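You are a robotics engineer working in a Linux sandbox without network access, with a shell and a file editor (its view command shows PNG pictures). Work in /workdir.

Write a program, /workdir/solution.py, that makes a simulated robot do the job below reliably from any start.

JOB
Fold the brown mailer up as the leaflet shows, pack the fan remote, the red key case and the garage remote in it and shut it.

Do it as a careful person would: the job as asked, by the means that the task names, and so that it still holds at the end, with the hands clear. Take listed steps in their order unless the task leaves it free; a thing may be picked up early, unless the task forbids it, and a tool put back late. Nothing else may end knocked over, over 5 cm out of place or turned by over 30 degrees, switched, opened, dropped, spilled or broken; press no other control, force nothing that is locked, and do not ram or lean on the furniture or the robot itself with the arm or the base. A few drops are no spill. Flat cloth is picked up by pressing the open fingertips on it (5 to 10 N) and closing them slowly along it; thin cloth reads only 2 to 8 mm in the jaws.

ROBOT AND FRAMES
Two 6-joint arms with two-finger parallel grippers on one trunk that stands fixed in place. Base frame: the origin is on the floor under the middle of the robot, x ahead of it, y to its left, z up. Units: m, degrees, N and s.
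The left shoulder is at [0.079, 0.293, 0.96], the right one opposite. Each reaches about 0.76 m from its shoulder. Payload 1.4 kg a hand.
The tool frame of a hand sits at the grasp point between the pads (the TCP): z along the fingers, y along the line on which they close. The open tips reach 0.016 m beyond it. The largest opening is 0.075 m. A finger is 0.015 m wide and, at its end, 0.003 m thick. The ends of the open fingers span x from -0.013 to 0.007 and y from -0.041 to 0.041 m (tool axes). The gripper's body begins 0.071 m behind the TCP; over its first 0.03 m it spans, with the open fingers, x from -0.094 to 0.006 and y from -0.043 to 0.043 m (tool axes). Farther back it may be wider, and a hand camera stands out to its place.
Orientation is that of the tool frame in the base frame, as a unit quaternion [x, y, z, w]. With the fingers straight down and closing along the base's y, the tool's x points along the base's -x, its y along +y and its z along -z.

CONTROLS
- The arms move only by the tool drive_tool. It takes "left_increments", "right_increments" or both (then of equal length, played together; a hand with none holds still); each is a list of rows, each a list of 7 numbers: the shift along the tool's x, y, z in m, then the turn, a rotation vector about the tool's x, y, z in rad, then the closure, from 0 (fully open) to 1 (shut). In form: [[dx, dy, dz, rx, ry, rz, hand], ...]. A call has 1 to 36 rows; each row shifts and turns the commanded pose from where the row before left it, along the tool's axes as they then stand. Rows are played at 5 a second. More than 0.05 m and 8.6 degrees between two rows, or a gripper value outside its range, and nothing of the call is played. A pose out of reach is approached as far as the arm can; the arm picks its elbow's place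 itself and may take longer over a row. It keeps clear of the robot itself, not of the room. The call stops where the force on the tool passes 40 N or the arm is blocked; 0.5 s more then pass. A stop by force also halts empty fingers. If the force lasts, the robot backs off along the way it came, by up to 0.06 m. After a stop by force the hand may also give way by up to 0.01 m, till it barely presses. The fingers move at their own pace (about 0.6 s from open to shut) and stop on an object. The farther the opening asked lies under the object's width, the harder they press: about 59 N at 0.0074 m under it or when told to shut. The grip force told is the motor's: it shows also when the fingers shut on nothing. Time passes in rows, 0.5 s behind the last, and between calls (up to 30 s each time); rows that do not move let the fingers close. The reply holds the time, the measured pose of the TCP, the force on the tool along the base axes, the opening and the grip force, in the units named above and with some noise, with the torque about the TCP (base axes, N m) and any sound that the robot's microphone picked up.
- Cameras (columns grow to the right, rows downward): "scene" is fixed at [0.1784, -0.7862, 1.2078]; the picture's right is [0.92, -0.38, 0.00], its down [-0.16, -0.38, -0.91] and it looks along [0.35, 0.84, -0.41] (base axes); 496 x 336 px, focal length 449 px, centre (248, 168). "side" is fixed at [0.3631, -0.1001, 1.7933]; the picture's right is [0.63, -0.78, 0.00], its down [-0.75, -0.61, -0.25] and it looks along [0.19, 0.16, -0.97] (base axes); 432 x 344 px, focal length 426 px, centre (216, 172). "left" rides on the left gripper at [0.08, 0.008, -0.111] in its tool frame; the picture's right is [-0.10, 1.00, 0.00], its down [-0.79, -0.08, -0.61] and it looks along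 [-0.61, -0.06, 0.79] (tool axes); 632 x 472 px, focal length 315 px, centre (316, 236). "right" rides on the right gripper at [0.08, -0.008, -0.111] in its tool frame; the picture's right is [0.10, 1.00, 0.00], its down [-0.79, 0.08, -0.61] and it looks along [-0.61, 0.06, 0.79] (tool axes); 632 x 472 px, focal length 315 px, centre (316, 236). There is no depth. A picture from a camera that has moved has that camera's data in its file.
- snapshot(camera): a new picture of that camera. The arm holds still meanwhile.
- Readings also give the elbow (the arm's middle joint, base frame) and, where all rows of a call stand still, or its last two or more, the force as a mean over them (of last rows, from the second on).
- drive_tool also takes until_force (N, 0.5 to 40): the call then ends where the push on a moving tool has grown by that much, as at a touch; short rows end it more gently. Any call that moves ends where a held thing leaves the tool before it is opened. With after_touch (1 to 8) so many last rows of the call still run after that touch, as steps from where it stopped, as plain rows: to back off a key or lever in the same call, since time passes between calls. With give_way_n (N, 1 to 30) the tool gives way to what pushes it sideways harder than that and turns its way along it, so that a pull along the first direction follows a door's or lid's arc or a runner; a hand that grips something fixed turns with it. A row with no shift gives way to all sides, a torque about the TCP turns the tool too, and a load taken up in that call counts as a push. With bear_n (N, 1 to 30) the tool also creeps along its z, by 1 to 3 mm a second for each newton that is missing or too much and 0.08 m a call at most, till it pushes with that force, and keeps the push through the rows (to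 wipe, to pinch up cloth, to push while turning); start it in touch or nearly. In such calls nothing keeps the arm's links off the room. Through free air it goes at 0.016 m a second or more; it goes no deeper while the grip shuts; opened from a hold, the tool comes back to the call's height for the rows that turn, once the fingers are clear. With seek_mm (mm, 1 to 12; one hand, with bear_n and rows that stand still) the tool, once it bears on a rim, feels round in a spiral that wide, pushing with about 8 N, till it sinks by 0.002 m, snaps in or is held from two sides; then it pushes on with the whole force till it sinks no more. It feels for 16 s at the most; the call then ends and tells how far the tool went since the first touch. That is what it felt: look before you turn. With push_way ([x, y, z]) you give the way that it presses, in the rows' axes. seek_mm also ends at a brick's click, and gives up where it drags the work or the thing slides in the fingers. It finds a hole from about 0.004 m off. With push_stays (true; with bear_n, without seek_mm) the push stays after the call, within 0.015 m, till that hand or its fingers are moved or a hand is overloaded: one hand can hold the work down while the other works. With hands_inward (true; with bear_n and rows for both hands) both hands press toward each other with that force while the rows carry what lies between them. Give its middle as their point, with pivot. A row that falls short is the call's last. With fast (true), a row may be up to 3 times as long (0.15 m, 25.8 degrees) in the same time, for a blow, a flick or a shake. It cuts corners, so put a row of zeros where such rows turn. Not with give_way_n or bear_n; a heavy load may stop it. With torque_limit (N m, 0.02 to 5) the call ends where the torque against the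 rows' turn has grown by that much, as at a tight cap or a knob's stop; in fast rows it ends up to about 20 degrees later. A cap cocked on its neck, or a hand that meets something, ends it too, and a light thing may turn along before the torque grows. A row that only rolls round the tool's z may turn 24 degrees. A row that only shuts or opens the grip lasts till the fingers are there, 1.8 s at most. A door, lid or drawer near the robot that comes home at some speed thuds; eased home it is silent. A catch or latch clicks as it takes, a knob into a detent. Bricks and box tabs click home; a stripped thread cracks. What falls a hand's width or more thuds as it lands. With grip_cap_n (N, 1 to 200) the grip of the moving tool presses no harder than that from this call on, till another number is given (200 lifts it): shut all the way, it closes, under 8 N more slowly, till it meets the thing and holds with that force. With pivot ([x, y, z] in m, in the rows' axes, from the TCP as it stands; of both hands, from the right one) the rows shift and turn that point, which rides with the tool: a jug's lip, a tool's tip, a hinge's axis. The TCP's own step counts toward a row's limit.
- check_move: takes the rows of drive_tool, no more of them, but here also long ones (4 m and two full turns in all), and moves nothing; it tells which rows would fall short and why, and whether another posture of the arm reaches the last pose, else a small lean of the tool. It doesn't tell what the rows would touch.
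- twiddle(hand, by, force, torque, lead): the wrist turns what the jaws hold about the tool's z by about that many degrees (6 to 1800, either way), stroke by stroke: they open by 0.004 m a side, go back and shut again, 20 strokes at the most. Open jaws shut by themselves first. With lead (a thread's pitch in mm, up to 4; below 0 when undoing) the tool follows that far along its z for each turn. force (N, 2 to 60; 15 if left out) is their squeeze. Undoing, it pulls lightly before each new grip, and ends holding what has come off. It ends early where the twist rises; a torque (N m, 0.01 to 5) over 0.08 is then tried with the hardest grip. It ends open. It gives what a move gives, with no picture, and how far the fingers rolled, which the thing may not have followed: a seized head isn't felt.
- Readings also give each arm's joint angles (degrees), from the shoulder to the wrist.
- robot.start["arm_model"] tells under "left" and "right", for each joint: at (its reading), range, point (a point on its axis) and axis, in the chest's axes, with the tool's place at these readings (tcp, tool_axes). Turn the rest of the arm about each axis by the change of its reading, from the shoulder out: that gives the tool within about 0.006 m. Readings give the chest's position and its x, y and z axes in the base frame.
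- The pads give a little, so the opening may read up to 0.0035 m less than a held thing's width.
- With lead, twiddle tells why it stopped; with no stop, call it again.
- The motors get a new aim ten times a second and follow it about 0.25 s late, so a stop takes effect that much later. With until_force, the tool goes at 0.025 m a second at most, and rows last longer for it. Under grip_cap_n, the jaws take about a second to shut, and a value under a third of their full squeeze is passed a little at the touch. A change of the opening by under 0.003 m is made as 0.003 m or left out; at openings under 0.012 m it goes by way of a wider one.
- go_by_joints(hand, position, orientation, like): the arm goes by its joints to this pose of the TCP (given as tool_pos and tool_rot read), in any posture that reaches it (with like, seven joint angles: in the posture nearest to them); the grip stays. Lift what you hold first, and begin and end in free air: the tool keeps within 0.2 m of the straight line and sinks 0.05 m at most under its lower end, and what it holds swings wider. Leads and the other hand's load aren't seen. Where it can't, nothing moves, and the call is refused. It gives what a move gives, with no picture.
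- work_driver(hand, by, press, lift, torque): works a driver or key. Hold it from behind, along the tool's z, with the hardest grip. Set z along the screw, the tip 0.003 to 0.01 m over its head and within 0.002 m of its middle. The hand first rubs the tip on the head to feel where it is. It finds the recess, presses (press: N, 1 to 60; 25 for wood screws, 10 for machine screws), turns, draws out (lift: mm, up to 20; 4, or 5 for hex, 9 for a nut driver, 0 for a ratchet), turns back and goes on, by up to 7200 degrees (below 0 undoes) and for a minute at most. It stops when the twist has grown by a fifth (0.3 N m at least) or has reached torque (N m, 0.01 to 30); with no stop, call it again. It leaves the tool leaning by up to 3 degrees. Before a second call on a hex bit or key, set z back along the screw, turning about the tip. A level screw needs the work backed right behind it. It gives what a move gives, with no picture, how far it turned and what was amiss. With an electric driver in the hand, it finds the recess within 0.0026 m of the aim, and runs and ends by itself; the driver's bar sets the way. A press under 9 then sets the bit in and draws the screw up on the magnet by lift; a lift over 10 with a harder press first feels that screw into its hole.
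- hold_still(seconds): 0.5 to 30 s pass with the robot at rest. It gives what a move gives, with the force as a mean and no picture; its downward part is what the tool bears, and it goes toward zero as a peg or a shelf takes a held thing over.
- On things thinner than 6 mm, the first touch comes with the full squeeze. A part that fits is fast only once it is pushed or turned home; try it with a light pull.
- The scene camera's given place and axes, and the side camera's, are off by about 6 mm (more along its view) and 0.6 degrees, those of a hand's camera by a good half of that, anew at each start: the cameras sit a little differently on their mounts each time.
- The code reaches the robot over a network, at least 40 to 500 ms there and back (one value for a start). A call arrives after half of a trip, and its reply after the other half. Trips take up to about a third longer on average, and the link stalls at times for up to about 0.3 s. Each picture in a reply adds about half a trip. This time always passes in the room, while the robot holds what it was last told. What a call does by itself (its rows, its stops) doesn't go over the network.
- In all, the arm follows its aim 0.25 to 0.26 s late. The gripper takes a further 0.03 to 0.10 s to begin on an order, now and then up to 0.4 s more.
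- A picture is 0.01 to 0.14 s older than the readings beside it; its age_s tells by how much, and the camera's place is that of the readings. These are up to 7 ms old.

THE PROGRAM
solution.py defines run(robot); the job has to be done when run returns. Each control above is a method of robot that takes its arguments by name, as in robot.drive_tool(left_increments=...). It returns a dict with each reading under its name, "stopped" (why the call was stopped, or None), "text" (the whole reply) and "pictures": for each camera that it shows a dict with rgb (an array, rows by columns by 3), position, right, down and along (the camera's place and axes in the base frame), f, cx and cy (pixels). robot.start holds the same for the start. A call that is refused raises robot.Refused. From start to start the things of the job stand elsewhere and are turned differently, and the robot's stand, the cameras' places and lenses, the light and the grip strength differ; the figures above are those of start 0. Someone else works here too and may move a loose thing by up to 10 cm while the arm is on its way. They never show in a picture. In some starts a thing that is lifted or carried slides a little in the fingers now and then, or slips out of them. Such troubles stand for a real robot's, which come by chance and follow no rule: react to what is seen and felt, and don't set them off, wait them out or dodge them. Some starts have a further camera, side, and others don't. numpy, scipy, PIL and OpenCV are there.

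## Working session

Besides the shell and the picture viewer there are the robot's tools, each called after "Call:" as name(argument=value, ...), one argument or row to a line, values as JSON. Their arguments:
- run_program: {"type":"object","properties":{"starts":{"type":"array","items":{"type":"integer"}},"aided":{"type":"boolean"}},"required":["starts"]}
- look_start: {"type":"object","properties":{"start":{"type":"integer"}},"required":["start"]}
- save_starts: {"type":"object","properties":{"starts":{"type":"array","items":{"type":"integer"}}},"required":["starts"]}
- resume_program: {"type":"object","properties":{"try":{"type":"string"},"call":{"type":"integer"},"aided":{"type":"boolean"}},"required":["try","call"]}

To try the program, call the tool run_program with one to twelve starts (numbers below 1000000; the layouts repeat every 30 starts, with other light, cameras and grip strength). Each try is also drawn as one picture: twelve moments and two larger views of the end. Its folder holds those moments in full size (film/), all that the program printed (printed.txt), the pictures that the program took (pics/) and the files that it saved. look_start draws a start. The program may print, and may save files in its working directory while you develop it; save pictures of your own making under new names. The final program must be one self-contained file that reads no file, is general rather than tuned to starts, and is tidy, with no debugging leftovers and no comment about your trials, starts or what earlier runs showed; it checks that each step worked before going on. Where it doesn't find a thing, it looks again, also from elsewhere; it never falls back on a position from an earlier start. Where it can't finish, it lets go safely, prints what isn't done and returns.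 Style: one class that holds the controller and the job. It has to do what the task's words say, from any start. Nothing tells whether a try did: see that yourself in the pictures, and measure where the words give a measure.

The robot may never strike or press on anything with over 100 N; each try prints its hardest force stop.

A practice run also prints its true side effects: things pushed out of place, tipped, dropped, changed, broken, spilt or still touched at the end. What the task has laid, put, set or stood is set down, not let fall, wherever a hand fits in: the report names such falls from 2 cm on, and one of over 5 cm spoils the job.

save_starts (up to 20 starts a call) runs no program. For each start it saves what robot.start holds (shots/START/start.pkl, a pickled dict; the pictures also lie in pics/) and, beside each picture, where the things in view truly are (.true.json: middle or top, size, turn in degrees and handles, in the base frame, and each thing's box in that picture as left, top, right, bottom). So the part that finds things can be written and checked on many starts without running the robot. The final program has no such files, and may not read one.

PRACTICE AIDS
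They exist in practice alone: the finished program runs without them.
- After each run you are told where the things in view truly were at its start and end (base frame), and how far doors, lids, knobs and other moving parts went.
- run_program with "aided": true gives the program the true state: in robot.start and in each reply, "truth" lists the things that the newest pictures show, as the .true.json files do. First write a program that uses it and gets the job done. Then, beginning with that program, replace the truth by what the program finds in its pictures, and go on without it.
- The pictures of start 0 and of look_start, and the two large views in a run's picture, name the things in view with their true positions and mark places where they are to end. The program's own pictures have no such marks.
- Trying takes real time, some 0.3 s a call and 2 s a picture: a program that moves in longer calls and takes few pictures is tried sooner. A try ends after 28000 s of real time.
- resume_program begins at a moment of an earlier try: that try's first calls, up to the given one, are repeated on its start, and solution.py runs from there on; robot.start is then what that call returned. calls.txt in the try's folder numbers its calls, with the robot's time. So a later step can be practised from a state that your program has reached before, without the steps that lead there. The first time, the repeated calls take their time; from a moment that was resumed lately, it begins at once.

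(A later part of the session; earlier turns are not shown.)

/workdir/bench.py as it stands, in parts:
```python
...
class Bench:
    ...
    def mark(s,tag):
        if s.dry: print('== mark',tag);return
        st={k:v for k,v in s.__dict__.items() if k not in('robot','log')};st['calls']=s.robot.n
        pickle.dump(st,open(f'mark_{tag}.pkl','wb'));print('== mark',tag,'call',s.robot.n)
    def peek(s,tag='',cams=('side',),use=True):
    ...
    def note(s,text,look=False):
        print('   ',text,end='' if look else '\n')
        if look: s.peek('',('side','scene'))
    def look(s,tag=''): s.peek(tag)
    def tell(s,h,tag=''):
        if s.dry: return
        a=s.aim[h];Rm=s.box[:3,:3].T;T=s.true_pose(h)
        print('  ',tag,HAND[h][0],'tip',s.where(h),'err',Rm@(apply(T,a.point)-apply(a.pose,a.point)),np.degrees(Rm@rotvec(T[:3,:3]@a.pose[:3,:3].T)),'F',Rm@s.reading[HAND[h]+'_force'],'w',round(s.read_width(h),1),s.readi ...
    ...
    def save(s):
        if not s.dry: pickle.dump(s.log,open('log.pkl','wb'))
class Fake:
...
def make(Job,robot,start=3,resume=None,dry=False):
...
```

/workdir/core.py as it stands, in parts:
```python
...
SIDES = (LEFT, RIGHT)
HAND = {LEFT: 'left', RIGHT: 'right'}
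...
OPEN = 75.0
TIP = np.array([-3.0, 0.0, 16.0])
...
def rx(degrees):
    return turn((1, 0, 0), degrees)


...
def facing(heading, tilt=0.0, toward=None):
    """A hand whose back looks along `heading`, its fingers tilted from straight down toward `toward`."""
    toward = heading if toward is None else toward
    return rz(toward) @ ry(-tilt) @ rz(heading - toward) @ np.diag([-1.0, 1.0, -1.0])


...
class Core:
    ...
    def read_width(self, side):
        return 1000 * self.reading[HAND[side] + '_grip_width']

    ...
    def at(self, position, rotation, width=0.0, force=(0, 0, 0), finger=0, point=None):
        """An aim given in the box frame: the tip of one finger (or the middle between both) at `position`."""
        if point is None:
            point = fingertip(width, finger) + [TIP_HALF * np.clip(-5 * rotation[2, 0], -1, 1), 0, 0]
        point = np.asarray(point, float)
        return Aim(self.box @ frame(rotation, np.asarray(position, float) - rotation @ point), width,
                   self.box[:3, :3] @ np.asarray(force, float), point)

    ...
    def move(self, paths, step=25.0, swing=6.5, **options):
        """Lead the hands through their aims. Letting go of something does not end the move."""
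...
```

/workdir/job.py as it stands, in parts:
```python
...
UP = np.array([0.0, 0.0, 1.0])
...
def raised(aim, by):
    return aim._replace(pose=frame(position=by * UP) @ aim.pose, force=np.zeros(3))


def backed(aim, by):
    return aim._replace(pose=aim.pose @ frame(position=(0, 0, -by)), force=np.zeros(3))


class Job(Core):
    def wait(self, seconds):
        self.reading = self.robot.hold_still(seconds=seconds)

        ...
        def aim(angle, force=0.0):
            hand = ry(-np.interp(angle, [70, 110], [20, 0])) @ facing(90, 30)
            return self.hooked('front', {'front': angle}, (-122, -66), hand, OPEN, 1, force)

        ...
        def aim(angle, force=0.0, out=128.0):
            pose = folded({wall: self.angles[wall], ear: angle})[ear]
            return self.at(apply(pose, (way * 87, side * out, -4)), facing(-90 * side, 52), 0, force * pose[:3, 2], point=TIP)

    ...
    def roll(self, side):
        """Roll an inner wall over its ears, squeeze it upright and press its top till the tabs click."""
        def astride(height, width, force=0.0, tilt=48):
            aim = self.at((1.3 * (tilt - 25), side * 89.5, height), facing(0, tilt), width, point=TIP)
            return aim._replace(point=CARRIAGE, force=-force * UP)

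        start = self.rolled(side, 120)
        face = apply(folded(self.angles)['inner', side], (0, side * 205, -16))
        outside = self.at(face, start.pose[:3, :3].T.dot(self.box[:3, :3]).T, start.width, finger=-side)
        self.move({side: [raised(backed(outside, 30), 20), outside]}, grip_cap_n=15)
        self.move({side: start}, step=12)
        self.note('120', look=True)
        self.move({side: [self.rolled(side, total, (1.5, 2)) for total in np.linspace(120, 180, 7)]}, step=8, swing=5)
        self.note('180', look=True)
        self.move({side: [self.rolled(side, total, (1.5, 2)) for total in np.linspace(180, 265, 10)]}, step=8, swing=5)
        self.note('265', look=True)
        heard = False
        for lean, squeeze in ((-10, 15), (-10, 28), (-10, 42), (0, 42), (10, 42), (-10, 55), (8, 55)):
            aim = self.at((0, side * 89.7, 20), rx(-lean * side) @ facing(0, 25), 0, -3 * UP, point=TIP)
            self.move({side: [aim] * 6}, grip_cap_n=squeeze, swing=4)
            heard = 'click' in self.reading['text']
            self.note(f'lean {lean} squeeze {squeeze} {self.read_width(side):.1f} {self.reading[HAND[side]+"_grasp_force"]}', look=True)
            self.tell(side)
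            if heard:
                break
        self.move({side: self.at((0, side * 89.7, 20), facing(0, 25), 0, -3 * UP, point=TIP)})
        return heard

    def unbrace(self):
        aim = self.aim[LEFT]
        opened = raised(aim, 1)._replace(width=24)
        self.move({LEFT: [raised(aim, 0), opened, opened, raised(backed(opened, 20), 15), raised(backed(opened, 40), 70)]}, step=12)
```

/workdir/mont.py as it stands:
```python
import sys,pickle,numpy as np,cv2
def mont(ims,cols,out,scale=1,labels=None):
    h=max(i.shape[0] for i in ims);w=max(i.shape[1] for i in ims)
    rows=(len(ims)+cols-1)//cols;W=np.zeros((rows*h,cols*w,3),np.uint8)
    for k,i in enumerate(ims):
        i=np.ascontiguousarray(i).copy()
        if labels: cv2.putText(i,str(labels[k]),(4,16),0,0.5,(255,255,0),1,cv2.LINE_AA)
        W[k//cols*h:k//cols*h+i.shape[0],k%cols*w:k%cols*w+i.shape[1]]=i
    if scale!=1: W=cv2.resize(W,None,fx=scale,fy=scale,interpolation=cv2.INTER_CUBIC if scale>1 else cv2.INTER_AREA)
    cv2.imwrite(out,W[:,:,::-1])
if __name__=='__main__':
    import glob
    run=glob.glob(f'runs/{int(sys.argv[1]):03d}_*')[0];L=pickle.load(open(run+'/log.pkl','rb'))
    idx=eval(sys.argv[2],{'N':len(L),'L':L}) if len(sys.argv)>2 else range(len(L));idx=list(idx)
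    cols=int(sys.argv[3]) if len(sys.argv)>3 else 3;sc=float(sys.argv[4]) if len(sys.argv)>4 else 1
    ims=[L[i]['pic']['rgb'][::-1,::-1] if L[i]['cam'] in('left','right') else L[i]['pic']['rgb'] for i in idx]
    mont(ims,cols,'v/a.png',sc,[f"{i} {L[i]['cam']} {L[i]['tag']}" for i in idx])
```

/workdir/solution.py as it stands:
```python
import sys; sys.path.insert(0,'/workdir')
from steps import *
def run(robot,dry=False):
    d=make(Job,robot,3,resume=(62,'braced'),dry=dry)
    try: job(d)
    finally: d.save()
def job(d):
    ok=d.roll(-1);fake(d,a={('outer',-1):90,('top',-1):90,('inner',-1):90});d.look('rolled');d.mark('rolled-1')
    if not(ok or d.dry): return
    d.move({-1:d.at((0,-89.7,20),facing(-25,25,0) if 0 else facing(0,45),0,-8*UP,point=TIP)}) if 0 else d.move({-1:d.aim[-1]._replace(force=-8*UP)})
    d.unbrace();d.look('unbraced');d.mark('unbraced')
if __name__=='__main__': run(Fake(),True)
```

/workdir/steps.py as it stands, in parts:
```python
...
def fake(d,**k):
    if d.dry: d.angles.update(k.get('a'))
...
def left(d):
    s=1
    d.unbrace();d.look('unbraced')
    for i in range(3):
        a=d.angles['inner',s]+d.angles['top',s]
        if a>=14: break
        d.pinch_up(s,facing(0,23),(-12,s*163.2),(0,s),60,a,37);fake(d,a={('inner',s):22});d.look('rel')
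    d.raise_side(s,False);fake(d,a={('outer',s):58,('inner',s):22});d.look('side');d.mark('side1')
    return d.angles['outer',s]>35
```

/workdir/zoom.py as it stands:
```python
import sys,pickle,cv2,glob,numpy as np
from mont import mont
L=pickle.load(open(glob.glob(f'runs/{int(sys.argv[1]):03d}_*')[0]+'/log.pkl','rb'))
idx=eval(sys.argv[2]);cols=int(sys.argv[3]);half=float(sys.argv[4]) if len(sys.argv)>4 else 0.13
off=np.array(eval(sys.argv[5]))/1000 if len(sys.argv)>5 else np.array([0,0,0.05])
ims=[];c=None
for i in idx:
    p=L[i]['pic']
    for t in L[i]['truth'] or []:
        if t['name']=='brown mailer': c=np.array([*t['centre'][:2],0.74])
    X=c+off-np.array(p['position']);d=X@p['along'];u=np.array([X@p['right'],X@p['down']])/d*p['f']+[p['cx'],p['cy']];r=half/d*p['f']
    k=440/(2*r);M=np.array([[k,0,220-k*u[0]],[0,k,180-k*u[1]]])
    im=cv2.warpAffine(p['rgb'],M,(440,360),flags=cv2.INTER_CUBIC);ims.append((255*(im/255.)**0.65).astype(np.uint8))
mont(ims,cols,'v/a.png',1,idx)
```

Call:
resume_program(
  try="062_start3",
  call=214,
  aided=true,
)

```text
start 3: the program ran to its end; ended at 490 s after 33 calls; force stops 0; side effects: parcel left back ear is still touched; parcel right side is still touched; parcel right inner is still touched; parcel left front ear is still touched; picture: runs/064_start3/film.png
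truly, at the start (base frame, m): brown mailer middle [0.422, -0.046, 0.741], turned -88.0 degrees; fan remote middle [0.529, 0.18, 0.748], turned -78.0 degrees; brown mailer inside top [0.426, -0.046, 0.743], turned -88.0 degrees; red key case middle [0.342, -0.4, 0.748], turned 69.0 degrees; garage remote middle [0.316, 0.246, 0.748], turned 164.0 degrees; brown mailer right front ear middle [0.337, -0.165, 0.741], turned to -0.0 degrees (shut 90.0, open 0.0); brown mailer front wall middle [0.332, -0.049, 0.741], turned to 0.0 degrees (shut 90.0, open 0.0); brown mailer left front ear middle [0.328, 0.067, 0.741], turned to -0.0 degrees (shut 90.0, open 0.0); brown mailer right outer wall middle [0.427, -0.171, 0.741], turned to -0.0 degrees (shut 90.0, open 0.0); brown mailer right wall top middle [0.428, -0.206, 0.741], turned to 0.0 degrees (shut 90.0, open 0.0); brown mailer left wall top middle [0.416, 0.114, 0.741], turned to 0.0 degrees (shut 90.0, open 0.0); brown mailer left outer wall middle [0.417, 0.079, 0.741], turned to -0.0 degrees (shut 90.0, open 0.0); brown mailer left inner wall middle [0.415, 0.148, 0.741], turned to 0.0 degrees (shut 90.0, open 0.0); brown mailer right inner wall middle [0.429, -0.24, 0.741], turned to 0.0 degrees (shut 90.0, open 0.0); brown mailer right back ear middle [0.515, -0.159, 0.741], turned to 0.0 degrees (shut 90.0, open 0.0); brown mailer back wall middle [0.513, -0.042, 0.741], turned to -0.0 degrees (shut 90.0, open 0.0)
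truly, at the end (base frame, m): brown mailer middle [0.418, -0.031, 0.741], turned -89.0 degrees; fan remote middle [0.529, 0.18, 0.748], turned -78.0 degrees; red key case middle [0.342, -0.4, 0.748], turned 69.0 degrees; garage remote middle [0.316, 0.246, 0.748], turned 164.0 degrees; brown mailer right inner wall middle [0.42, -0.118, 0.776], turned to 113.9 degrees (shut 90.0, open 0.0); brown mailer right outer wall middle [0.42, -0.124, 0.773], turned to 90.2 degrees (shut 90.0, open 0.0); brown mailer left back ear middle [0.449, 0.059, 0.772], turned to 91.5 degrees (shut 90.0, open 0.0); brown mailer right wall top middle [0.42, -0.121, 0.806], turned to 66.0 degrees (shut 90.0, open 0.0); brown mailer right front ear middle [0.385, -0.122, 0.774], turned to 89.8 degrees (shut 90.0, open 0.0); brown mailer left front ear middle [0.38, 0.052, 0.773], turned to 103.5 degrees (shut 90.0, open 0.0); brown mailer left outer wall middle [0.415, 0.094, 0.742], turned to 0.8 degrees (shut 90.0, open 0.0); brown mailer left wall top middle [0.415, 0.129, 0.742], turned to -0.0 degrees (shut 90.0, open 0.0); brown mailer left lid wing middle [0.476, 0.075, 0.863], turned to -0.0 degrees (shut 90.0, open 0.0); brown mailer back wall middle [0.477, -0.03, 0.773], turned to 90.0 degrees (shut 90.0, open 0.0); brown mailer right lid wing middle [0.48, -0.135, 0.863], turned to 0.3 degrees (shut 90.0, open 0.0); brown mailer front wall middle [0.356, -0.032, 0.773], turned to 85.8 degrees (shut 90.0, open 0.0)
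truly, parts that move: brown mailer right front ear turns from 90 (shut) to 0 (open) degrees: -0 at the start, -0 to 96.6 on the way, 89.8 at the end; brown mailer front wall turns from 90 (shut) to 0 (open) degrees: 0 at the start, 0 to 85.8 on the way, 85.8 at the end; brown mailer left front ear turns from 90 (shut) to 0 (open) degrees: -0 at the start, -0 to 104 on the way, 103.5 at the end; brown mailer right outer wall turns from 90 (shut) to 0 (open) degrees: -0 at the start, -0 to 90.6 on the way, 90.2 at the end; brown mailer right wall top turns from 90 (shut) to 0 (open) degrees: 0 at the start, 0 to 95.6 on the way, 66 at the end; brown mailer left wall top turns from 90 (shut) to 0 (open) degrees: 0 at the start, 0 to 0 on the way, -0 at the end; brown mailer left outer wall turns from 90 (shut) to 0 (open) degrees: -0 at the start, -0 to 1.5 on the way, 0.8 at the end; brown mailer left inner wall turns from 90 (shut) to 0 (open) degrees: 0 at the start, 0 to 0 on the way, -0 at the end
    120  [1]  t 457.1 BW90 LFE102 LBE90 RFE97 RO90 RT4 RI24 RW1 | ([0.416, -0.036, 0.742], 1.0, 0)
    180  [3]  t 461.3 FW86 BW90 LFE102 LBE90 RFE97 RO90 RT44 RI47 RW1 | ([0.416, -0.036, 0.741], 1.0, 0)
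    265  [5]  t 465.0 FW86 BW90 LFE102 LBE90 RFE90 RO89 RT95 RI67 | ([0.416, -0.036, 0.741], 1.0, 0)
  WARN 225 HANDS 14 ('w2', 'w2')
    lean -10 squeeze 15 24.1 16.6  [7]  t 468.1 FW86 BW90 LFE102 LBE90 RFE93 RO90 RT89 RI73 | ([0.416, -0.036, 0.742], 1.0, 0)
    r tip [  5.6 -82.4  28.5] err [5.6 7.3 8.5] [ 3.8 -0.5 -1.2] F [-2.4 -4.8  7.5] w 24.1 16.6
  WARN 228 HANDS 14 ('w2', 'w2')
    lean -10 squeeze 28 22.6 23.7  [9]  t 470.9 FW86 BW90 LFE102 LBE90 RFE93 RO91 RT84 RI81 | ([0.416, -0.035, 0.742], 1.0, 0)
    r tip [  5.6 -83.9  28.6] err [5.7 6.8 8.6] [ 3.6 -0.6 -1.4] F [-2.3 -6.7  8.9] w 22.6 23.7
  WARN 231 HANDS 13 ('w2', 'w2')
    lean -10 squeeze 42 11.8 39.9  [11]  t 473.7 FW86 BW90 LFE103 LBE91 RFE90 RO90 RT69 RI111 | ([0.416, -0.034, 0.742], 1.0, 0)
    r tip [  5.4 -89.8  28.3] err [5.4 0.9 8.3] [ 1.8 -0.8 -1.5] F [-1.2 -6.5  9.6] w 11.8 39.9
    lean 0 squeeze 42 8.5 39.7  [13]  t 476.9 FW86 BW90 LFE103 LBE91 RFE90 RO90 RT63 RI116 | ([0.416, -0.034, 0.741], 1.0, 0)
    r tip [  6.6 -89.8  28.6] err [ 6.6 -0.1  8.6] [-0.1 -2.  -0.3] F [0.8 1.9 6.5] w 8.5 39.7
    lean 10 squeeze 42 11.1 54.8  [15]  t 480.1 FW86 BW90 LFE103 LBE91 RFE90 RO90 RT59 RI119 | ([0.416, -0.034, 0.741], 1.0, 0)
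    r tip [  7.1 -89.8  29. ] err [ 7.1 -0.1  9. ] [-3.5 -2.8  1. ] F [4.4 9.7 5.9] w 11.1 54.8
  WARN 240 HANDS 12 ('w2', 'w2')
    lean -10 squeeze 55 9.6 55.2  [17]  t 483.7 FW86 BW90 LFE104 LBE92 LO2 RFE90 RO90 RT70 RI110 | ([0.418, -0.031, 0.744], 1.0, 1)
    r tip [  5.5 -88.4  31.8] err [ 7.6  4.2 11.8] [ 3.4 -0.8 -1.1] F [ -3.6 -10.   10.6] w 9.6 55.2
    lean 8 squeeze 55 10.0 55.0  [19]  t 487.3 FW86 BW90 LFE104 LBE91 LO1 RFE90 RO90 RT62 RI118 | ([0.418, -0.031, 0.741], 1.0, 0)
    r tip [  6.9 -90.7  28.6] err [ 6.9 -1.   8.6] [-3.5 -2.5  1.2] F [5.3 9.2 6. ] w 10.0 55.0
  [20] rolled t 489.3 FW86 BW90 LFE104 LBE92 LO1 RFE90 RO90 RT66 RI114 | ([0.418, -0.031, 0.741], 1.0, 0)
== mark rolled-1 call 247
```

```bash
cd /workdir
python3 - <<'E'
import re
s=open('job.py').read()
a=s.index("        heard = False\n");b=s.index("    def unbrace")
s=s[:a]+'''        def upright(lean=0.0, width=0.0, press=0.0, height=24.0):
            return self.at((0, side * 89.7, height), rx(-lean * side) @ facing(0, 25), width, -press * UP, point=TIP)

        def heard(tag):
            self.note(f'{tag} {self.read_width(side):.1f} {self.reading[HAND[side]+"_grasp_force"]}', look=True)
            self.tell(side)
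            return 'click' in self.reading['text']

        self.move({side: upright(-10, 40)._replace(width=self.aim[side].width + 12)}, swing=4)
        self.move({side: [upright(-10, 0, 3)] * 10}, grip_cap_n=45)
        if heard('squeezed'):
            return True
        self.move({side: [upright(-5, 0), upright(-3, 13), upright(0, 13), upright(0, 13), upright(0, 13)]})
        if heard('loose'):
            return True
        self.move({side: [upright(0, 0)] * 6}, grip_cap_n=7)
        self.move({side: [upright(0, 0, 22, 20)] * 3})
        if heard('slid'):
            return True
        self.move({side: [upright(0, 0, 0), upright(0, 13), upright(0, 13), astride(30, 13)]}, swing=4)
        if heard('tilted'):
            return True
        for height, press in ((22, 0), (20, 8), (20, 14), (20, 20)):
            self.move({side: [astride(height, 13, press)] * 2}, step=4)
            if heard(f'press {press}'):
                return True
        return False

'''+s[b:]
open('job.py','w').write(s)
E
python3 solution.py | grep -E "HANDS|Err|mark" | cut -c1-220
```

```text
  WARN 219 touch l LBE -1 fing-1; HANDS 15 ('w2', 'w2')
  WARN 220 HANDS 15 ('w2', 'w2'); touch l LBE -1 fing-1; touch r RFE -1 fing-1; touch r RBE 0 fing-1
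== mark rolled-1
== mark unbraced
```

Call:
resume_program(
  try="062_start3",
  call=214,
  aided=true,
)

```text
start 3: the program ran to its end; ended at 496 s after 34 calls; force stops 0; side effects: parcel right roll is still touched; picture: runs/065_start3/film.png
truly, at the start (base frame, m): brown mailer middle [0.422, -0.046, 0.741], turned -88.0 degrees; fan remote middle [0.529, 0.18, 0.748], turned -78.0 degrees; brown mailer inside top [0.426, -0.046, 0.743], turned -88.0 degrees; red key case middle [0.342, -0.4, 0.748], turned 69.0 degrees; garage remote middle [0.316, 0.246, 0.748], turned 164.0 degrees; brown mailer right front ear middle [0.337, -0.165, 0.741], turned to -0.0 degrees (shut 90.0, open 0.0); brown mailer front wall middle [0.332, -0.049, 0.741], turned to 0.0 degrees (shut 90.0, open 0.0); brown mailer left front ear middle [0.328, 0.067, 0.741], turned to -0.0 degrees (shut 90.0, open 0.0); brown mailer right outer wall middle [0.427, -0.171, 0.741], turned to -0.0 degrees (shut 90.0, open 0.0); brown mailer right wall top middle [0.428, -0.206, 0.741], turned to 0.0 degrees (shut 90.0, open 0.0); brown mailer left wall top middle [0.416, 0.114, 0.741], turned to 0.0 degrees (shut 90.0, open 0.0); brown mailer left outer wall middle [0.417, 0.079, 0.741], turned to -0.0 degrees (shut 90.0, open 0.0); brown mailer left inner wall middle [0.415, 0.148, 0.741], turned to 0.0 degrees (shut 90.0, open 0.0); brown mailer right inner wall middle [0.429, -0.24, 0.741], turned to 0.0 degrees (shut 90.0, open 0.0); brown mailer right back ear middle [0.515, -0.159, 0.741], turned to 0.0 degrees (shut 90.0, open 0.0); brown mailer back wall middle [0.513, -0.042, 0.741], turned to -0.0 degrees (shut 90.0, open 0.0)
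truly, at the end (base frame, m): brown mailer middle [0.414, -0.033, 0.741], turned -90.0 degrees; fan remote middle [0.529, 0.18, 0.748], turned -78.0 degrees; red key case middle [0.342, -0.4, 0.748], turned 69.0 degrees; garage remote middle [0.316, 0.246, 0.748], turned 164.0 degrees; brown mailer right outer wall middle [0.414, -0.126, 0.773], turned to 90.4 degrees (shut 90.0, open 0.0); brown mailer right wall top middle [0.414, -0.123, 0.805], turned to 81.0 degrees (shut 90.0, open 0.0); brown mailer right front ear middle [0.379, -0.123, 0.773], turned to 90.2 degrees (shut 90.0, open 0.0); brown mailer left lid wing middle [0.474, 0.072, 0.863], turned to -0.0 degrees (shut 90.0, open 0.0); brown mailer back wall middle [0.473, -0.033, 0.773], turned to 90.0 degrees (shut 90.0, open 0.0); brown mailer left front ear middle [0.379, 0.052, 0.773], turned to 100.3 degrees (shut 90.0, open 0.0); brown mailer right lid wing middle [0.473, -0.139, 0.863], turned to 0.1 degrees (shut 90.0, open 0.0); brown mailer left back ear middle [0.447, 0.056, 0.772], turned to 91.5 degrees (shut 90.0, open 0.0); brown mailer lid middle [0.474, -0.033, 0.862], turned to -0.8 degrees (shut 90.0, open 0.0); brown mailer front wall middle [0.353, -0.033, 0.773], turned to 86.7 degrees (shut 90.0, open 0.0); brown mailer left outer wall middle [0.414, 0.092, 0.742], turned to 0.8 degrees (shut 90.0, open 0.0); brown mailer tuck flap middle [0.475, -0.033, 0.947], turned to 0.3 degrees (shut 90.0, open 0.0)
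truly, parts that move: brown mailer right front ear turns from 90 (shut) to 0 (open) degrees: -0 at the start, -0 to 96.6 on the way, 90.2 at the end; brown mailer front wall turns from 90 (shut) to 0 (open) degrees: 0 at the start, 0 to 86.7 on the way, 86.7 at the end; brown mailer left front ear turns from 90 (shut) to 0 (open) degrees: -0 at the start, -0 to 104 on the way, 100.3 at the end; brown mailer right outer wall turns from 90 (shut) to 0 (open) degrees: -0 at the start, -0 to 90.4 on the way, 90.4 at the end; brown mailer right wall top turns from 90 (shut) to 0 (open) degrees: 0 at the start, 0 to 95.5 on the way, 81 at the end; brown mailer left wall top turns from 90 (shut) to 0 (open) degrees: 0 at the start, 0 to 0 on the way, -0 at the end; brown mailer left outer wall turns from 90 (shut) to 0 (open) degrees: -0 at the start, -0 to 0.8 on the way, 0.8 at the end; brown mailer left inner wall turns from 90 (shut) to 0 (open) degrees: 0 at the start, 0 to 0 on the way, -0 at the end
    120  [1]  t 457.1 BW90 LFE102 LBE90 RFE97 RO90 RT4 RI24 RW1 | ([0.416, -0.036, 0.742], 1.0, 0)
    180  [3]  t 461.2 FW86 BW90 LFE102 LBE90 RFE97 RO90 RT45 RI46 RW1 | ([0.416, -0.036, 0.741], 1.0, 0)
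    265  [5]  t 465.2 FW86 BW90 LFE102 LBE90 RFE90 RO89 RT95 RI67 | ([0.416, -0.036, 0.741], 1.0, 0)
  WARN 225 HANDS 15 ('w2', 'w2')
  WARN 226 HANDS 15 ('w2', 'w2')
    squeezed 12.2 42.2  [7]  t 470.7 FW86 BW90 LFE103 LBE91 RFE90 RO90 RT69 RI111 | ([0.416, -0.034, 0.742], 1.0, 0)
    r tip [  4.3 -90.1  29.8] err [4.3 1.6 5.8] [ 1.5 -0.9 -1.5] F [-1.4 -5.4  9.1] w 12.2 42.2
    loose 12.2 6.5  [9]  t 473.3 FW86 BW90 LFE103 LBE91 RFE90 RO90 RT69 RI107 | ([0.416, -0.034, 0.741], 1.0, 0)
    r tip [  0.7 -89.4  24.5] err [0.7 0.3 0.5] [ 0.4 -0.4 -0.3] F [2.7 0.4 1.4] w 12.2 6.5
    slid 9.6 6.1  [11]  t 479.4 FW86 BW90 LFE103 LBE91 RFE90 RO90 RT72 RI108 | ([0.415, -0.034, 0.741], 1.0, 0)
    r tip [-11.7 -90.6   2.8] err [-12.7  -0.9 -17.2] [0.9 2.5 0.1] F [ 2.6  1.6 15.6] w 9.6 6.1
    tilted 13.3 0.1  [13]  t 484.4 BW90 LFE104 LBE92 LO1 RFE90 RO90 RT73 RI106 | ([0.414, -0.033, 0.742], 0.0, 0)
    r tip [-34.8 -91.5  75.2] err [-4.  -0.5 -1. ] [-0.3  0.2  0.1] F [1.5 0.8 1. ] w 13.3 0.1
    press 0 13.3 0.5  [15]  t 486.8 BW90 LFE104 LBE92 LO1 RFE90 RO90 RT80 RI100 | ([0.414, -0.033, 0.741], 0.0, 0)
    r tip [-35.8 -90.4  68.2] err [-2.4 -0.9 -0.1] [ 0.2 -0.1  0.1] F [-0.7 -1.7  3.5] w 13.3 0.5
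  ! 242 heard: click, click
    press 8 13.3 0.2  [17]  t 489.2 BW90 LFE104 LBE92 LO1 RFE90 RO90 RT81 RI99 | ([0.414, -0.033, 0.741], 0.0, 0)
    r tip [-37.5 -89.4  66.1] err [-4.1  0.1 -0.1] [0.4 0.  0. ] F [-1.6 -1.4 11.8] w 13.3 0.2
  [18] rolled t 489.2 BW90 LFE104 LBE92 LO1 RFE90 RO90 RT81 RI99 | ([0.414, -0.033, 0.741], 0.0, 0)
== mark rolled-1 call 245
  [19] unbraced t 495.6 FW87 BW90 LID-1 LFE100 LBE92 LO1 RFE90 RO90 RT81 RI98 | ([0.414, -0.033, 0.741], 0.0, 0)
== mark unbraced call 248
```

```bash
cd /workdir
python3 zoom.py 65 "[17,18,19]" 3 0.2 "[0,0,0.04]"
cat > solution.py <<'E'
import sys; sys.path.insert(0,'/workdir')
from steps import *
def run(robot,dry=False):
    d=make(Job,robot,3,resume=(65,'unbraced'),dry=dry)
    try: job(d)
    finally: d.save()
def job(d):
    d.move({-1:[d.aim[-1]._replace(force=-14*UP)]*3+[d.aim[-1]._replace(force=-14*UP,width=0)]*5},grip_cap_n=20);d.look('held')
    if not left(d): return
    d.roll(1);fake(d,a={('outer',1):90,('top',1):90,('inner',1):90});d.look('rolled');d.mark('rolled1')
    for s in SIDES:
        a=d.aim[s];o=raised(a,2)._replace(width=30)
        d.move({s:[raised(a,0),o,o,raised(backed(o,30),20),raised(backed(o,50),70)]})
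    d.look('free');d.wait(10);d.look('free');d.mark('free')
if __name__=='__main__': run(Fake(),True)
E
python3 - <<'E'
s=open('job.py').read()
a=s.index("        self.move({side: [upright(-5, 0)");b=s.index("    def unbrace")
s=s[:a]+'''        self.move({side: [upright(-5, 0), upright(-3, 13), upright(0, 13), astride(30, 13)]}, swing=5)
        if heard('tilted'):
            return True
        for height, press in ((22, 0), (20, 8), (20, 14), (20, 20)):
            self.move({side: [astride(height, 13, press)] * 2}, step=4)
            if heard(f'press {press}'):
                self.move({side: [astride(20, 13, 16)] * 4}, step=4)
                return True
        return False

'''+s[b:]
open('job.py','w').write(s)
s=open('steps.py').read()
s=s.replace("    d.unbrace();d.look('unbraced')\n","")
open('steps.py','w').write(s)
E
python3 solution.py | grep -E "HANDS|UNREACH|LIMIT|TABLE|PLATF|Err|mark" | cut -c1-220
```

```text
  WARN 259 touch l LFE -0 fing-1; touch r RFE -1 fing-1; touch r RBE -1 fing-1; touch r RO 1 fing-1; touch r RT -1 fing-1; touch r RI 1 fing+1; HANDS 12 ('w2', 'plate')
== mark side1
== mark rolled1
== mark free
```

View /workdir/v/a.png

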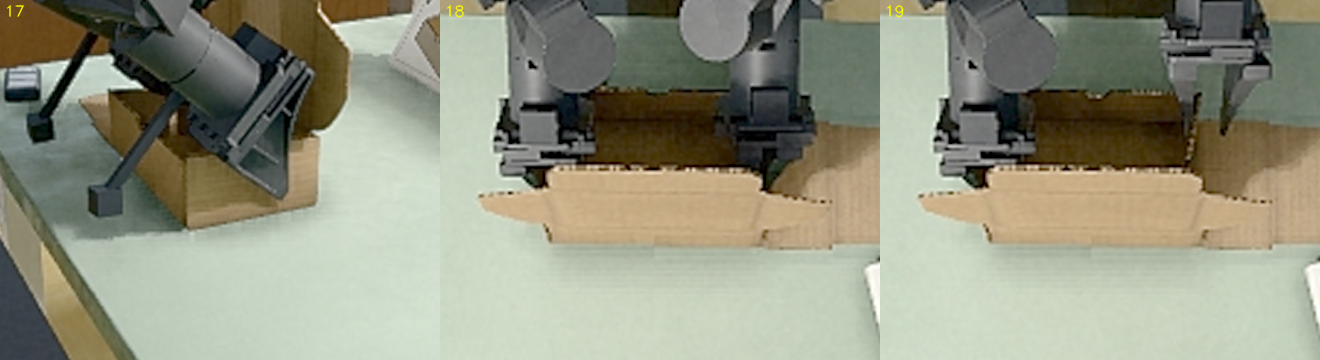

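Call:
resume_program(
  try="065_start3",
  call=248,
  aided=true,
)

```text
start 3: the program ran to its end; ended at 604 s after 68 calls; force stops 0; side effects: none; picture: runs/066_start3/film.png
truly, at the start (base frame, m): brown mailer middle [0.422, -0.046, 0.741], turned -88.0 degrees; fan remote middle [0.529, 0.18, 0.748], turned -78.0 degrees; brown mailer inside top [0.426, -0.046, 0.743], turned -88.0 degrees; red key case middle [0.342, -0.4, 0.748], turned 69.0 degrees; garage remote middle [0.316, 0.246, 0.748], turned 164.0 degrees; brown mailer right front ear middle [0.337, -0.165, 0.741], turned to -0.0 degrees (shut 90.0, open 0.0); brown mailer front wall middle [0.332, -0.049, 0.741], turned to 0.0 degrees (shut 90.0, open 0.0); brown mailer left front ear middle [0.328, 0.067, 0.741], turned to -0.0 degrees (shut 90.0, open 0.0); brown mailer right outer wall middle [0.427, -0.171, 0.741], turned to -0.0 degrees (shut 90.0, open 0.0); brown mailer right wall top middle [0.428, -0.206, 0.741], turned to 0.0 degrees (shut 90.0, open 0.0); brown mailer left wall top middle [0.416, 0.114, 0.741], turned to 0.0 degrees (shut 90.0, open 0.0); brown mailer left outer wall middle [0.417, 0.079, 0.741], turned to -0.0 degrees (shut 90.0, open 0.0); brown mailer left inner wall middle [0.415, 0.148, 0.741], turned to 0.0 degrees (shut 90.0, open 0.0); brown mailer right inner wall middle [0.429, -0.24, 0.741], turned to 0.0 degrees (shut 90.0, open 0.0); brown mailer right back ear middle [0.515, -0.159, 0.741], turned to 0.0 degrees (shut 90.0, open 0.0); brown mailer back wall middle [0.513, -0.042, 0.741], turned to -0.0 degrees (shut 90.0, open 0.0)
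truly, at the end (base frame, m): brown mailer middle [0.418, -0.038, 0.741], turned -92.0 degrees; fan remote middle [0.529, 0.18, 0.748], turned -78.0 degrees; red key case middle [0.342, -0.4, 0.748], turned 69.0 degrees; garage remote middle [0.316, 0.246, 0.748], turned 164.0 degrees; brown mailer left inner wall middle [0.422, 0.062, 0.804], turned to 61.6 degrees (shut 90.0, open 0.0); brown mailer right wall top middle [0.414, -0.128, 0.805], turned to 89.0 degrees (shut 90.0, open 0.0); brown mailer left lid wing middle [0.484, 0.065, 0.863], turned to -0.9 degrees (shut 90.0, open 0.0); brown mailer right lid wing middle [0.475, -0.146, 0.863], turned to 0.1 degrees (shut 90.0, open 0.0); brown mailer left wall top middle [0.423, 0.093, 0.794], turned to 53.8 degrees (shut 90.0, open 0.0); brown mailer left front ear middle [0.388, 0.053, 0.773], turned to 89.3 degrees (shut 90.0, open 0.0); brown mailer right front ear middle [0.38, -0.127, 0.773], turned to 89.5 degrees (shut 90.0, open 0.0); brown mailer right inner wall middle [0.415, -0.125, 0.774], turned to 90.4 degrees (shut 90.0, open 0.0); brown mailer right outer wall middle [0.414, -0.132, 0.773], turned to 89.6 degrees (shut 90.0, open 0.0); brown mailer left outer wall middle [0.423, 0.075, 0.766], turned to 51.6 degrees (shut 90.0, open 0.0); brown mailer left back ear middle [0.454, 0.051, 0.772], turned to 89.2 degrees (shut 90.0, open 0.0); brown mailer lid middle [0.479, -0.041, 0.862], turned to -1.4 degrees (shut 90.0, open 0.0)
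truly, parts that move: brown mailer right front ear turns from 90 (shut) to 0 (open) degrees: -0 at the start, -0 to 96.6 on the way, 89.5 at the end; brown mailer front wall turns from 90 (shut) to 0 (open) degrees: 0 at the start, 0 to 87.3 on the way, 87.3 at the end; brown mailer left front ear turns from 90 (shut) to 0 (open) degrees: -0 at the start, -0 to 104 on the way, 89.3 at the end; brown mailer right outer wall turns from 90 (shut) to 0 (open) degrees: -0 at the start, -0 to 90.4 on the way, 89.6 at the end; brown mailer right wall top turns from 90 (shut) to 0 (open) degrees: 0 at the start, 0 to 95.5 on the way, 89 at the end; brown mailer left wall top turns from 90 (shut) to 0 (open) degrees: 0 at the start, -0.6 to 98.4 on the way, 53.8 at the end; brown mailer left outer wall turns from 90 (shut) to 0 (open) degrees: -0 at the start, -0 to 90.5 on the way, 51.6 at the end; brown mailer left inner wall turns from 90 (shut) to 0 (open) degrees: 0 at the start, 0 to 109.8 on the way, 61.6 at the end
.0, 0)
    lifted  [7]  t 543.1 BW90 LFE101 LBE91 LO47 LT2 LI19 RFE90 RO90 RT90 RI91 | ([0.417, -0.036, 0.742], -2.0, 0)
    pushed  [9]  t 551.6 BW90 LFE101 LBE92 LO90 LT1 LI19 RFE90 RO90 RT90 RI91 | ([0.418, -0.037, 0.742], -3.0, 0)
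  [10] side t 554.4 BW90 LFE101 LBE92 LO50 LT1 LI19 RFE90 RO90 RT90 RI91 | ([0.418, -0.037, 0.741], -3.0, 0)
== mark side1 call 281
    120  [12]  t 559.2 BW90 LFE101 LBE92 LO90 LT5 LI24 RFE90 RO90 RT90 RI91 | ([0.418, -0.037, 0.742], -3.0, 0)
    180  [14]  t 562.8 FW87 BW90 LFE101 LBE92 LO90 LT47 LI44 RFE90 RO90 RT90 RI91 | ([0.418, -0.037, 0.741], -3.0, 0)
    265  [16]  t 566.8 FW87 BW90 LFE91 LBE91 LO90 LT98 LI61 LW-1 RFE90 RO90 RT90 RI91 | ([0.418, -0.037, 0.742], -3.0, 0)
    squeezed 12.6 40.8  [18]  t 572.2 BW90 LFE90 LBE90 LO90 LT70 LI110 LW-1 RFE90 RO90 RT90 RI91 | ([0.418, -0.038, 0.742], -3.0, 0)
    l tip [ 6.8 90.3 30.2] err [ 6.8 -0.4  6.2] [-0.9 -0.9  1.8] F [-1.2  5.1  8.3] w 12.6 40.8
    tilted 13.3 3.1  [20]  t 575.4 FW87 BW90 LFE90 LBE90 LO90 LT70 LI106 RFE90 RO90 RT90 RI90 | ([0.42, -0.039, 0.742], -4.0, 0)
    l tip [-50.8  89.1  71.8] err [-13.8  -0.7  -4.5] [ 0.6  3.6 -1. ] F [-3.  -0.5  3.6] w 13.3 3.1
    press 0 13.3 2.3  [22]  t 577.8 FW87 BW90 LFE90 LBE90 LO90 LT69 LI107 RFE90 RO90 RT90 RI90 | ([0.421, -0.04, 0.741], -4.0, 0)
    l tip [-46.6  90.1  67.9] err [-12.1  -0.3  -0.3] [ 0.8  2.8 -1. ] F [-8.6  2.   7.4] w 13.3 2.3
    press 8 13.3 2.6  [24]  t 580.2 FW87 BW90 LFE90 LBE90 LO90 LT69 LI107 RFE90 RO90 RT90 RI90 | ([0.421, -0.04, 0.741], -4.0, 0)
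    l tip [-47.   90.   66.9] err [-13.6   0.5   0.7] [ 1.3  3.1 -1.1] F [-10.    3.9  18.5] w 13.3 2.6
    press 14 13.3 3.5  [26]  t 582.4 FW87 BW90 LFE90 LBE90 LO90 LT69 LI107 RFE90 RO90 RT90 RI90 | ([0.421, -0.04, 0.741], -4.0, 0)
    l tip [-47.5  90.3  66.1] err [-14.1   0.8  -0.2] [ 1.6  3.4 -1.3] F [-9.3  3.3 26.3] w 13.3 3.5
    press 20 13.3 3.3  [28]  t 584.6 FW87 BW90 LFE90 LBE90 LO90 LT69 LI107 RFE90 RO90 RT90 RI90 | ([0.421, -0.04, 0.741], -4.0, 0)
    l tip [-49.1  91.6  61.6] err [-15.7   2.1  -4.7] [ 2.   4.1 -1.5] F [-7.2  2.4 29.2] w 13.3 3.3
  [29] rolled t 584.6 FW87 BW90 LFE90 LBE90 LO90 LT69 LI107 RFE90 RO90 RT90 RI90 | ([0.421, -0.04, 0.741], -4.0, 0)
== mark rolled1 call 311
  [30] free t 592.6 LID-1 LFE89 LBE89 LO52 LT54 LI62 LW-1 RFE90 RO90 RT89 RI90 | ([0.418, -0.038, 0.741], -2.0, 0)
  [31] free t 603.8 LID-1 LFE89 LBE89 LO52 LT54 LI62 LW-1 RFE90 RO90 RT89 RI90 | ([0.418, -0.038, 0.741], -2.0, 0)
== mark free call 316
```

```bash
cd /workdir
python3 - <<'E'
s=open('job.py').read()
a=s.index("        if heard('tilted'):");b=s.index("    def unbrace")
s=s[:a]+'''        self.move({side: [astride(28, 0)] * 6}, grip_cap_n=7)
        if heard('tilted'):
            return True
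        for press in (12, 19, 26):
            self.move({side: [astride(20, 0, press)] * 3}, step=4)
            if heard(f'press {press}'):
                self.move({side: [astride(20, 0, 18)] * 4}, step=4)
                return True
        return False

'''+s[b:]
s=s.replace("(1.3 * (tilt - 25), side * 89.5, height)","(38, side * 89.5, height)")
open('job.py','w').write(s)
E
cat > solution.py <<'E'
import sys; sys.path.insert(0,'/workdir')
from steps import *
def run(robot,dry=False):
    d=make(Job,robot,3,resume=(66,'side1'),dry=dry)
    try: job(d)
    finally: d.save()
def job(d):
    d.roll(1);fake(d,a={('outer',1):90,('top',1):90,('inner',1):90});d.look('rolled');d.mark('rolled1')
    for s in SIDES:
        a=d.aim[s];o=raised(a,2)._replace(width=30)
        d.move({s:[raised(a,0),o,o,raised(backed(o,30),20),raised(backed(o,50),70)]})
    d.move({s:d.at((-70, s * 230, 170), facing(-30 * s, 20), OPEN) for s in SIDES})
    d.wait(3);d.peek('free',('side','scene','left','right'));d.mark('free')
if __name__=='__main__': run(Fake(),True)
E
python3 solution.py | grep -E "HANDS|UNREACH|LIMIT|TABLE|PLATF|Err|mark" | cut -c1-220
```

```text
== mark rolled1
== mark free
```

Call:
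resume_program(
  try="066_start3",
  call=281,
  aided=true,
)

```text
start 3: the program ran to its end; ended at 599 s after 31 calls; force stops 0; side effects: none; picture: runs/067_start3/film.png
truly, at the start (base frame, m): brown mailer middle [0.422, -0.046, 0.741], turned -88.0 degrees; fan remote middle [0.529, 0.18, 0.748], turned -78.0 degrees; brown mailer inside top [0.426, -0.046, 0.743], turned -88.0 degrees; red key case middle [0.342, -0.4, 0.748], turned 69.0 degrees; garage remote middle [0.316, 0.246, 0.748], turned 164.0 degrees; brown mailer right front ear middle [0.337, -0.165, 0.741], turned to -0.0 degrees (shut 90.0, open 0.0); brown mailer front wall middle [0.332, -0.049, 0.741], turned to 0.0 degrees (shut 90.0, open 0.0); brown mailer left front ear middle [0.328, 0.067, 0.741], turned to -0.0 degrees (shut 90.0, open 0.0); brown mailer right outer wall middle [0.427, -0.171, 0.741], turned to -0.0 degrees (shut 90.0, open 0.0); brown mailer right wall top middle [0.428, -0.206, 0.741], turned to 0.0 degrees (shut 90.0, open 0.0); brown mailer left wall top middle [0.416, 0.114, 0.741], turned to 0.0 degrees (shut 90.0, open 0.0); brown mailer left outer wall middle [0.417, 0.079, 0.741], turned to -0.0 degrees (shut 90.0, open 0.0); brown mailer left inner wall middle [0.415, 0.148, 0.741], turned to 0.0 degrees (shut 90.0, open 0.0); brown mailer right inner wall middle [0.429, -0.24, 0.741], turned to 0.0 degrees (shut 90.0, open 0.0); brown mailer right back ear middle [0.515, -0.159, 0.741], turned to 0.0 degrees (shut 90.0, open 0.0); brown mailer back wall middle [0.513, -0.042, 0.741], turned to -0.0 degrees (shut 90.0, open 0.0)
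truly, at the end (base frame, m): brown mailer middle [0.417, -0.039, 0.741], turned -92.0 degrees; fan remote middle [0.529, 0.18, 0.748], turned -78.0 degrees; brown mailer inside top [0.421, -0.039, 0.743], turned -92.0 degrees; red key case middle [0.342, -0.4, 0.748], turned 69.0 degrees; garage remote middle [0.316, 0.246, 0.748], turned 164.0 degrees; brown mailer left lid wing middle [0.481, 0.065, 0.863], turned to -0.0 degrees (shut 90.0, open 0.0); brown mailer left wall top middle [0.42, 0.051, 0.805], turned to 85.3 degrees (shut 90.0, open 0.0); brown mailer right lid wing middle [0.474, -0.146, 0.863], turned to 0.1 degrees (shut 90.0, open 0.0); brown mailer right wall top middle [0.414, -0.129, 0.805], turned to 88.9 degrees (shut 90.0, open 0.0); brown mailer left outer wall middle [0.42, 0.055, 0.773], turned to 89.6 degrees (shut 90.0, open 0.0); brown mailer right outer wall middle [0.414, -0.132, 0.773], turned to 89.6 degrees (shut 90.0, open 0.0); brown mailer left inner wall middle [0.419, 0.048, 0.774], turned to 94.0 degrees (shut 90.0, open 0.0); brown mailer right inner wall middle [0.414, -0.125, 0.774], turned to 90.4 degrees (shut 90.0, open 0.0); brown mailer tuck flap middle [0.479, -0.041, 0.947], turned to 0.3 degrees (shut 90.0, open 0.0); brown mailer lid middle [0.477, -0.041, 0.862], turned to -1.1 degrees (shut 90.0, open 0.0); brown mailer front wall middle [0.357, -0.037, 0.773], turned to 89.2 degrees (shut 90.0, open 0.0)
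truly, parts that move: brown mailer right front ear turns from 90 (shut) to 0 (open) degrees: -0 at the start, -0 to 90.2 on the way, 89.5 at the end; brown mailer front wall turns from 90 (shut) to 0 (open) degrees: 0 at the start, 0 to 89.2 on the way, 89.2 at the end; brown mailer left front ear turns from 90 (shut) to 0 (open) degrees: -0 at the start, -0 to 102.2 on the way, 89.5 at the end; brown mailer right outer wall turns from 90 (shut) to 0 (open) degrees: -0 at the start, -0 to 90.4 on the way, 89.6 at the end; brown mailer right wall top turns from 90 (shut) to 0 (open) degrees: 0 at the start, 0 to 90.2 on the way, 88.9 at the end; brown mailer left wall top turns from 90 (shut) to 0 (open) degrees: 0 at the start, -0.6 to 98.6 on the way, 85.3 at the end; brown mailer left outer wall turns from 90 (shut) to 0 (open) degrees: -0 at the start, -0 to 90.5 on the way, 89.6 at the end; brown mailer left inner wall turns from 90 (shut) to 0 (open) degrees: 0 at the start, 0 to 110.1 on the way, 94 at the end
    120  [1]  t 559.2 BW90 LFE101 LBE92 LO90 LT5 LI24 RFE90 RO90 RT90 RI91 | ([0.418, -0.037, 0.742], -3.0, 0)
    180  [3]  t 562.7 FW87 BW90 LFE101 LBE92 LO90 LT47 LI43 RFE90 RO90 RT90 RI91 | ([0.418, -0.037, 0.741], -2.0, 0)
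    265  [5]  t 566.5 FW87 BW90 LFE91 LBE91 LO90 LT98 LI61 RFE90 RO90 RT90 RI91 | ([0.418, -0.037, 0.741], -2.0, 0)
    squeezed 12.9 39.8  [7]  t 572.3 BW90 LFE90 LBE90 LO90 LT70 LI110 RFE90 RO90 RT90 RI90 | ([0.418, -0.038, 0.741], -3.0, 0)
    l tip [ 5.6 89.9 29.9] err [ 7.3 -0.8  5.9] [-0.5 -1.2  1.1] F [-1.7  4.6  8.8] w 12.9 39.8
    tilted 9.2 9.1  [9]  t 578.8 BW90 LFE90 LBE90 LO90 LT70 LI110 RFE90 RO90 RT90 RI90 | ([0.42, -0.04, 0.742], -4.0, 0)
    l tip [-35.5  90.7  70.7] err [-6.5 -0.2 -3.5] [ 0.6  0.9 -0.5] F [-3.2  1.3  1.9] w 9.2 9.1
  ! 300 heard: click, click
    press 12 9.2 9.2  [11]  t 581.5 BW90 LFE90 LBE90 LO90 LT81 LI100 RFE90 RO90 RT90 RI90 | ([0.42, -0.04, 0.741], -4.0, 0)
    l tip [-34.5  90.4  65.3] err [-9.2  0.9 -0.9] [ 1.3  1.4 -0.1] F [-7.8  2.8 17.6] w 9.2 9.2
  [12] rolled t 584.1 BW90 LFE90 LBE90 LO90 LT85 LI95 RFE90 RO90 RT90 RI90 | ([0.42, -0.04, 0.741], -4.0, 0)
== mark rolled1 call 304
  [16] free t 597.1 FW89 LID-1 LFE90 LBE90 LO90 LT85 LI94 RFE90 RO90 RT89 RI90 | ([0.417, -0.039, 0.741], -2.0, 0)
== mark free call 312
```

```bash
cd /workdir
python3 mont.py 67 "[13,14,15,16]" 2 1.0; cat zoom.py | head -30
```

```text
import sys,pickle,cv2,glob,numpy as np
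from mont import mont
L=pickle.load(open(glob.glob(f'runs/{int(sys.argv[1]):03d}_*')[0]+'/log.pkl','rb'))
idx=eval(sys.argv[2]);cols=int(sys.argv[3]);half=float(sys.argv[4]) if len(sys.argv)>4 else 0.13
off=np.array(eval(sys.argv[5]))/1000 if len(sys.argv)>5 else np.array([0,0,0.05])
ims=[];c=None
for i in idx:
    p=L[i]['pic']
    for t in L[i]['truth'] or []:
        if t['name']=='brown mailer': c=np.array([*t['centre'][:2],0.74])
    X=c+off-np.array(p['position']);d=X@p['along'];u=np.array([X@p['right'],X@p['down']])/d*p['f']+[p['cx'],p['cy']];r=half/d*p['f']
    k=440/(2*r);M=np.array([[k,0,220-k*u[0]],[0,k,180-k*u[1]]])
    im=cv2.warpAffine(p['rgb'],M,(440,360),flags=cv2.INTER_CUBIC);ims.append((255*(im/255.)**0.65).astype(np.uint8))
mont(ims,cols,'v/a.png',1,idx)
```

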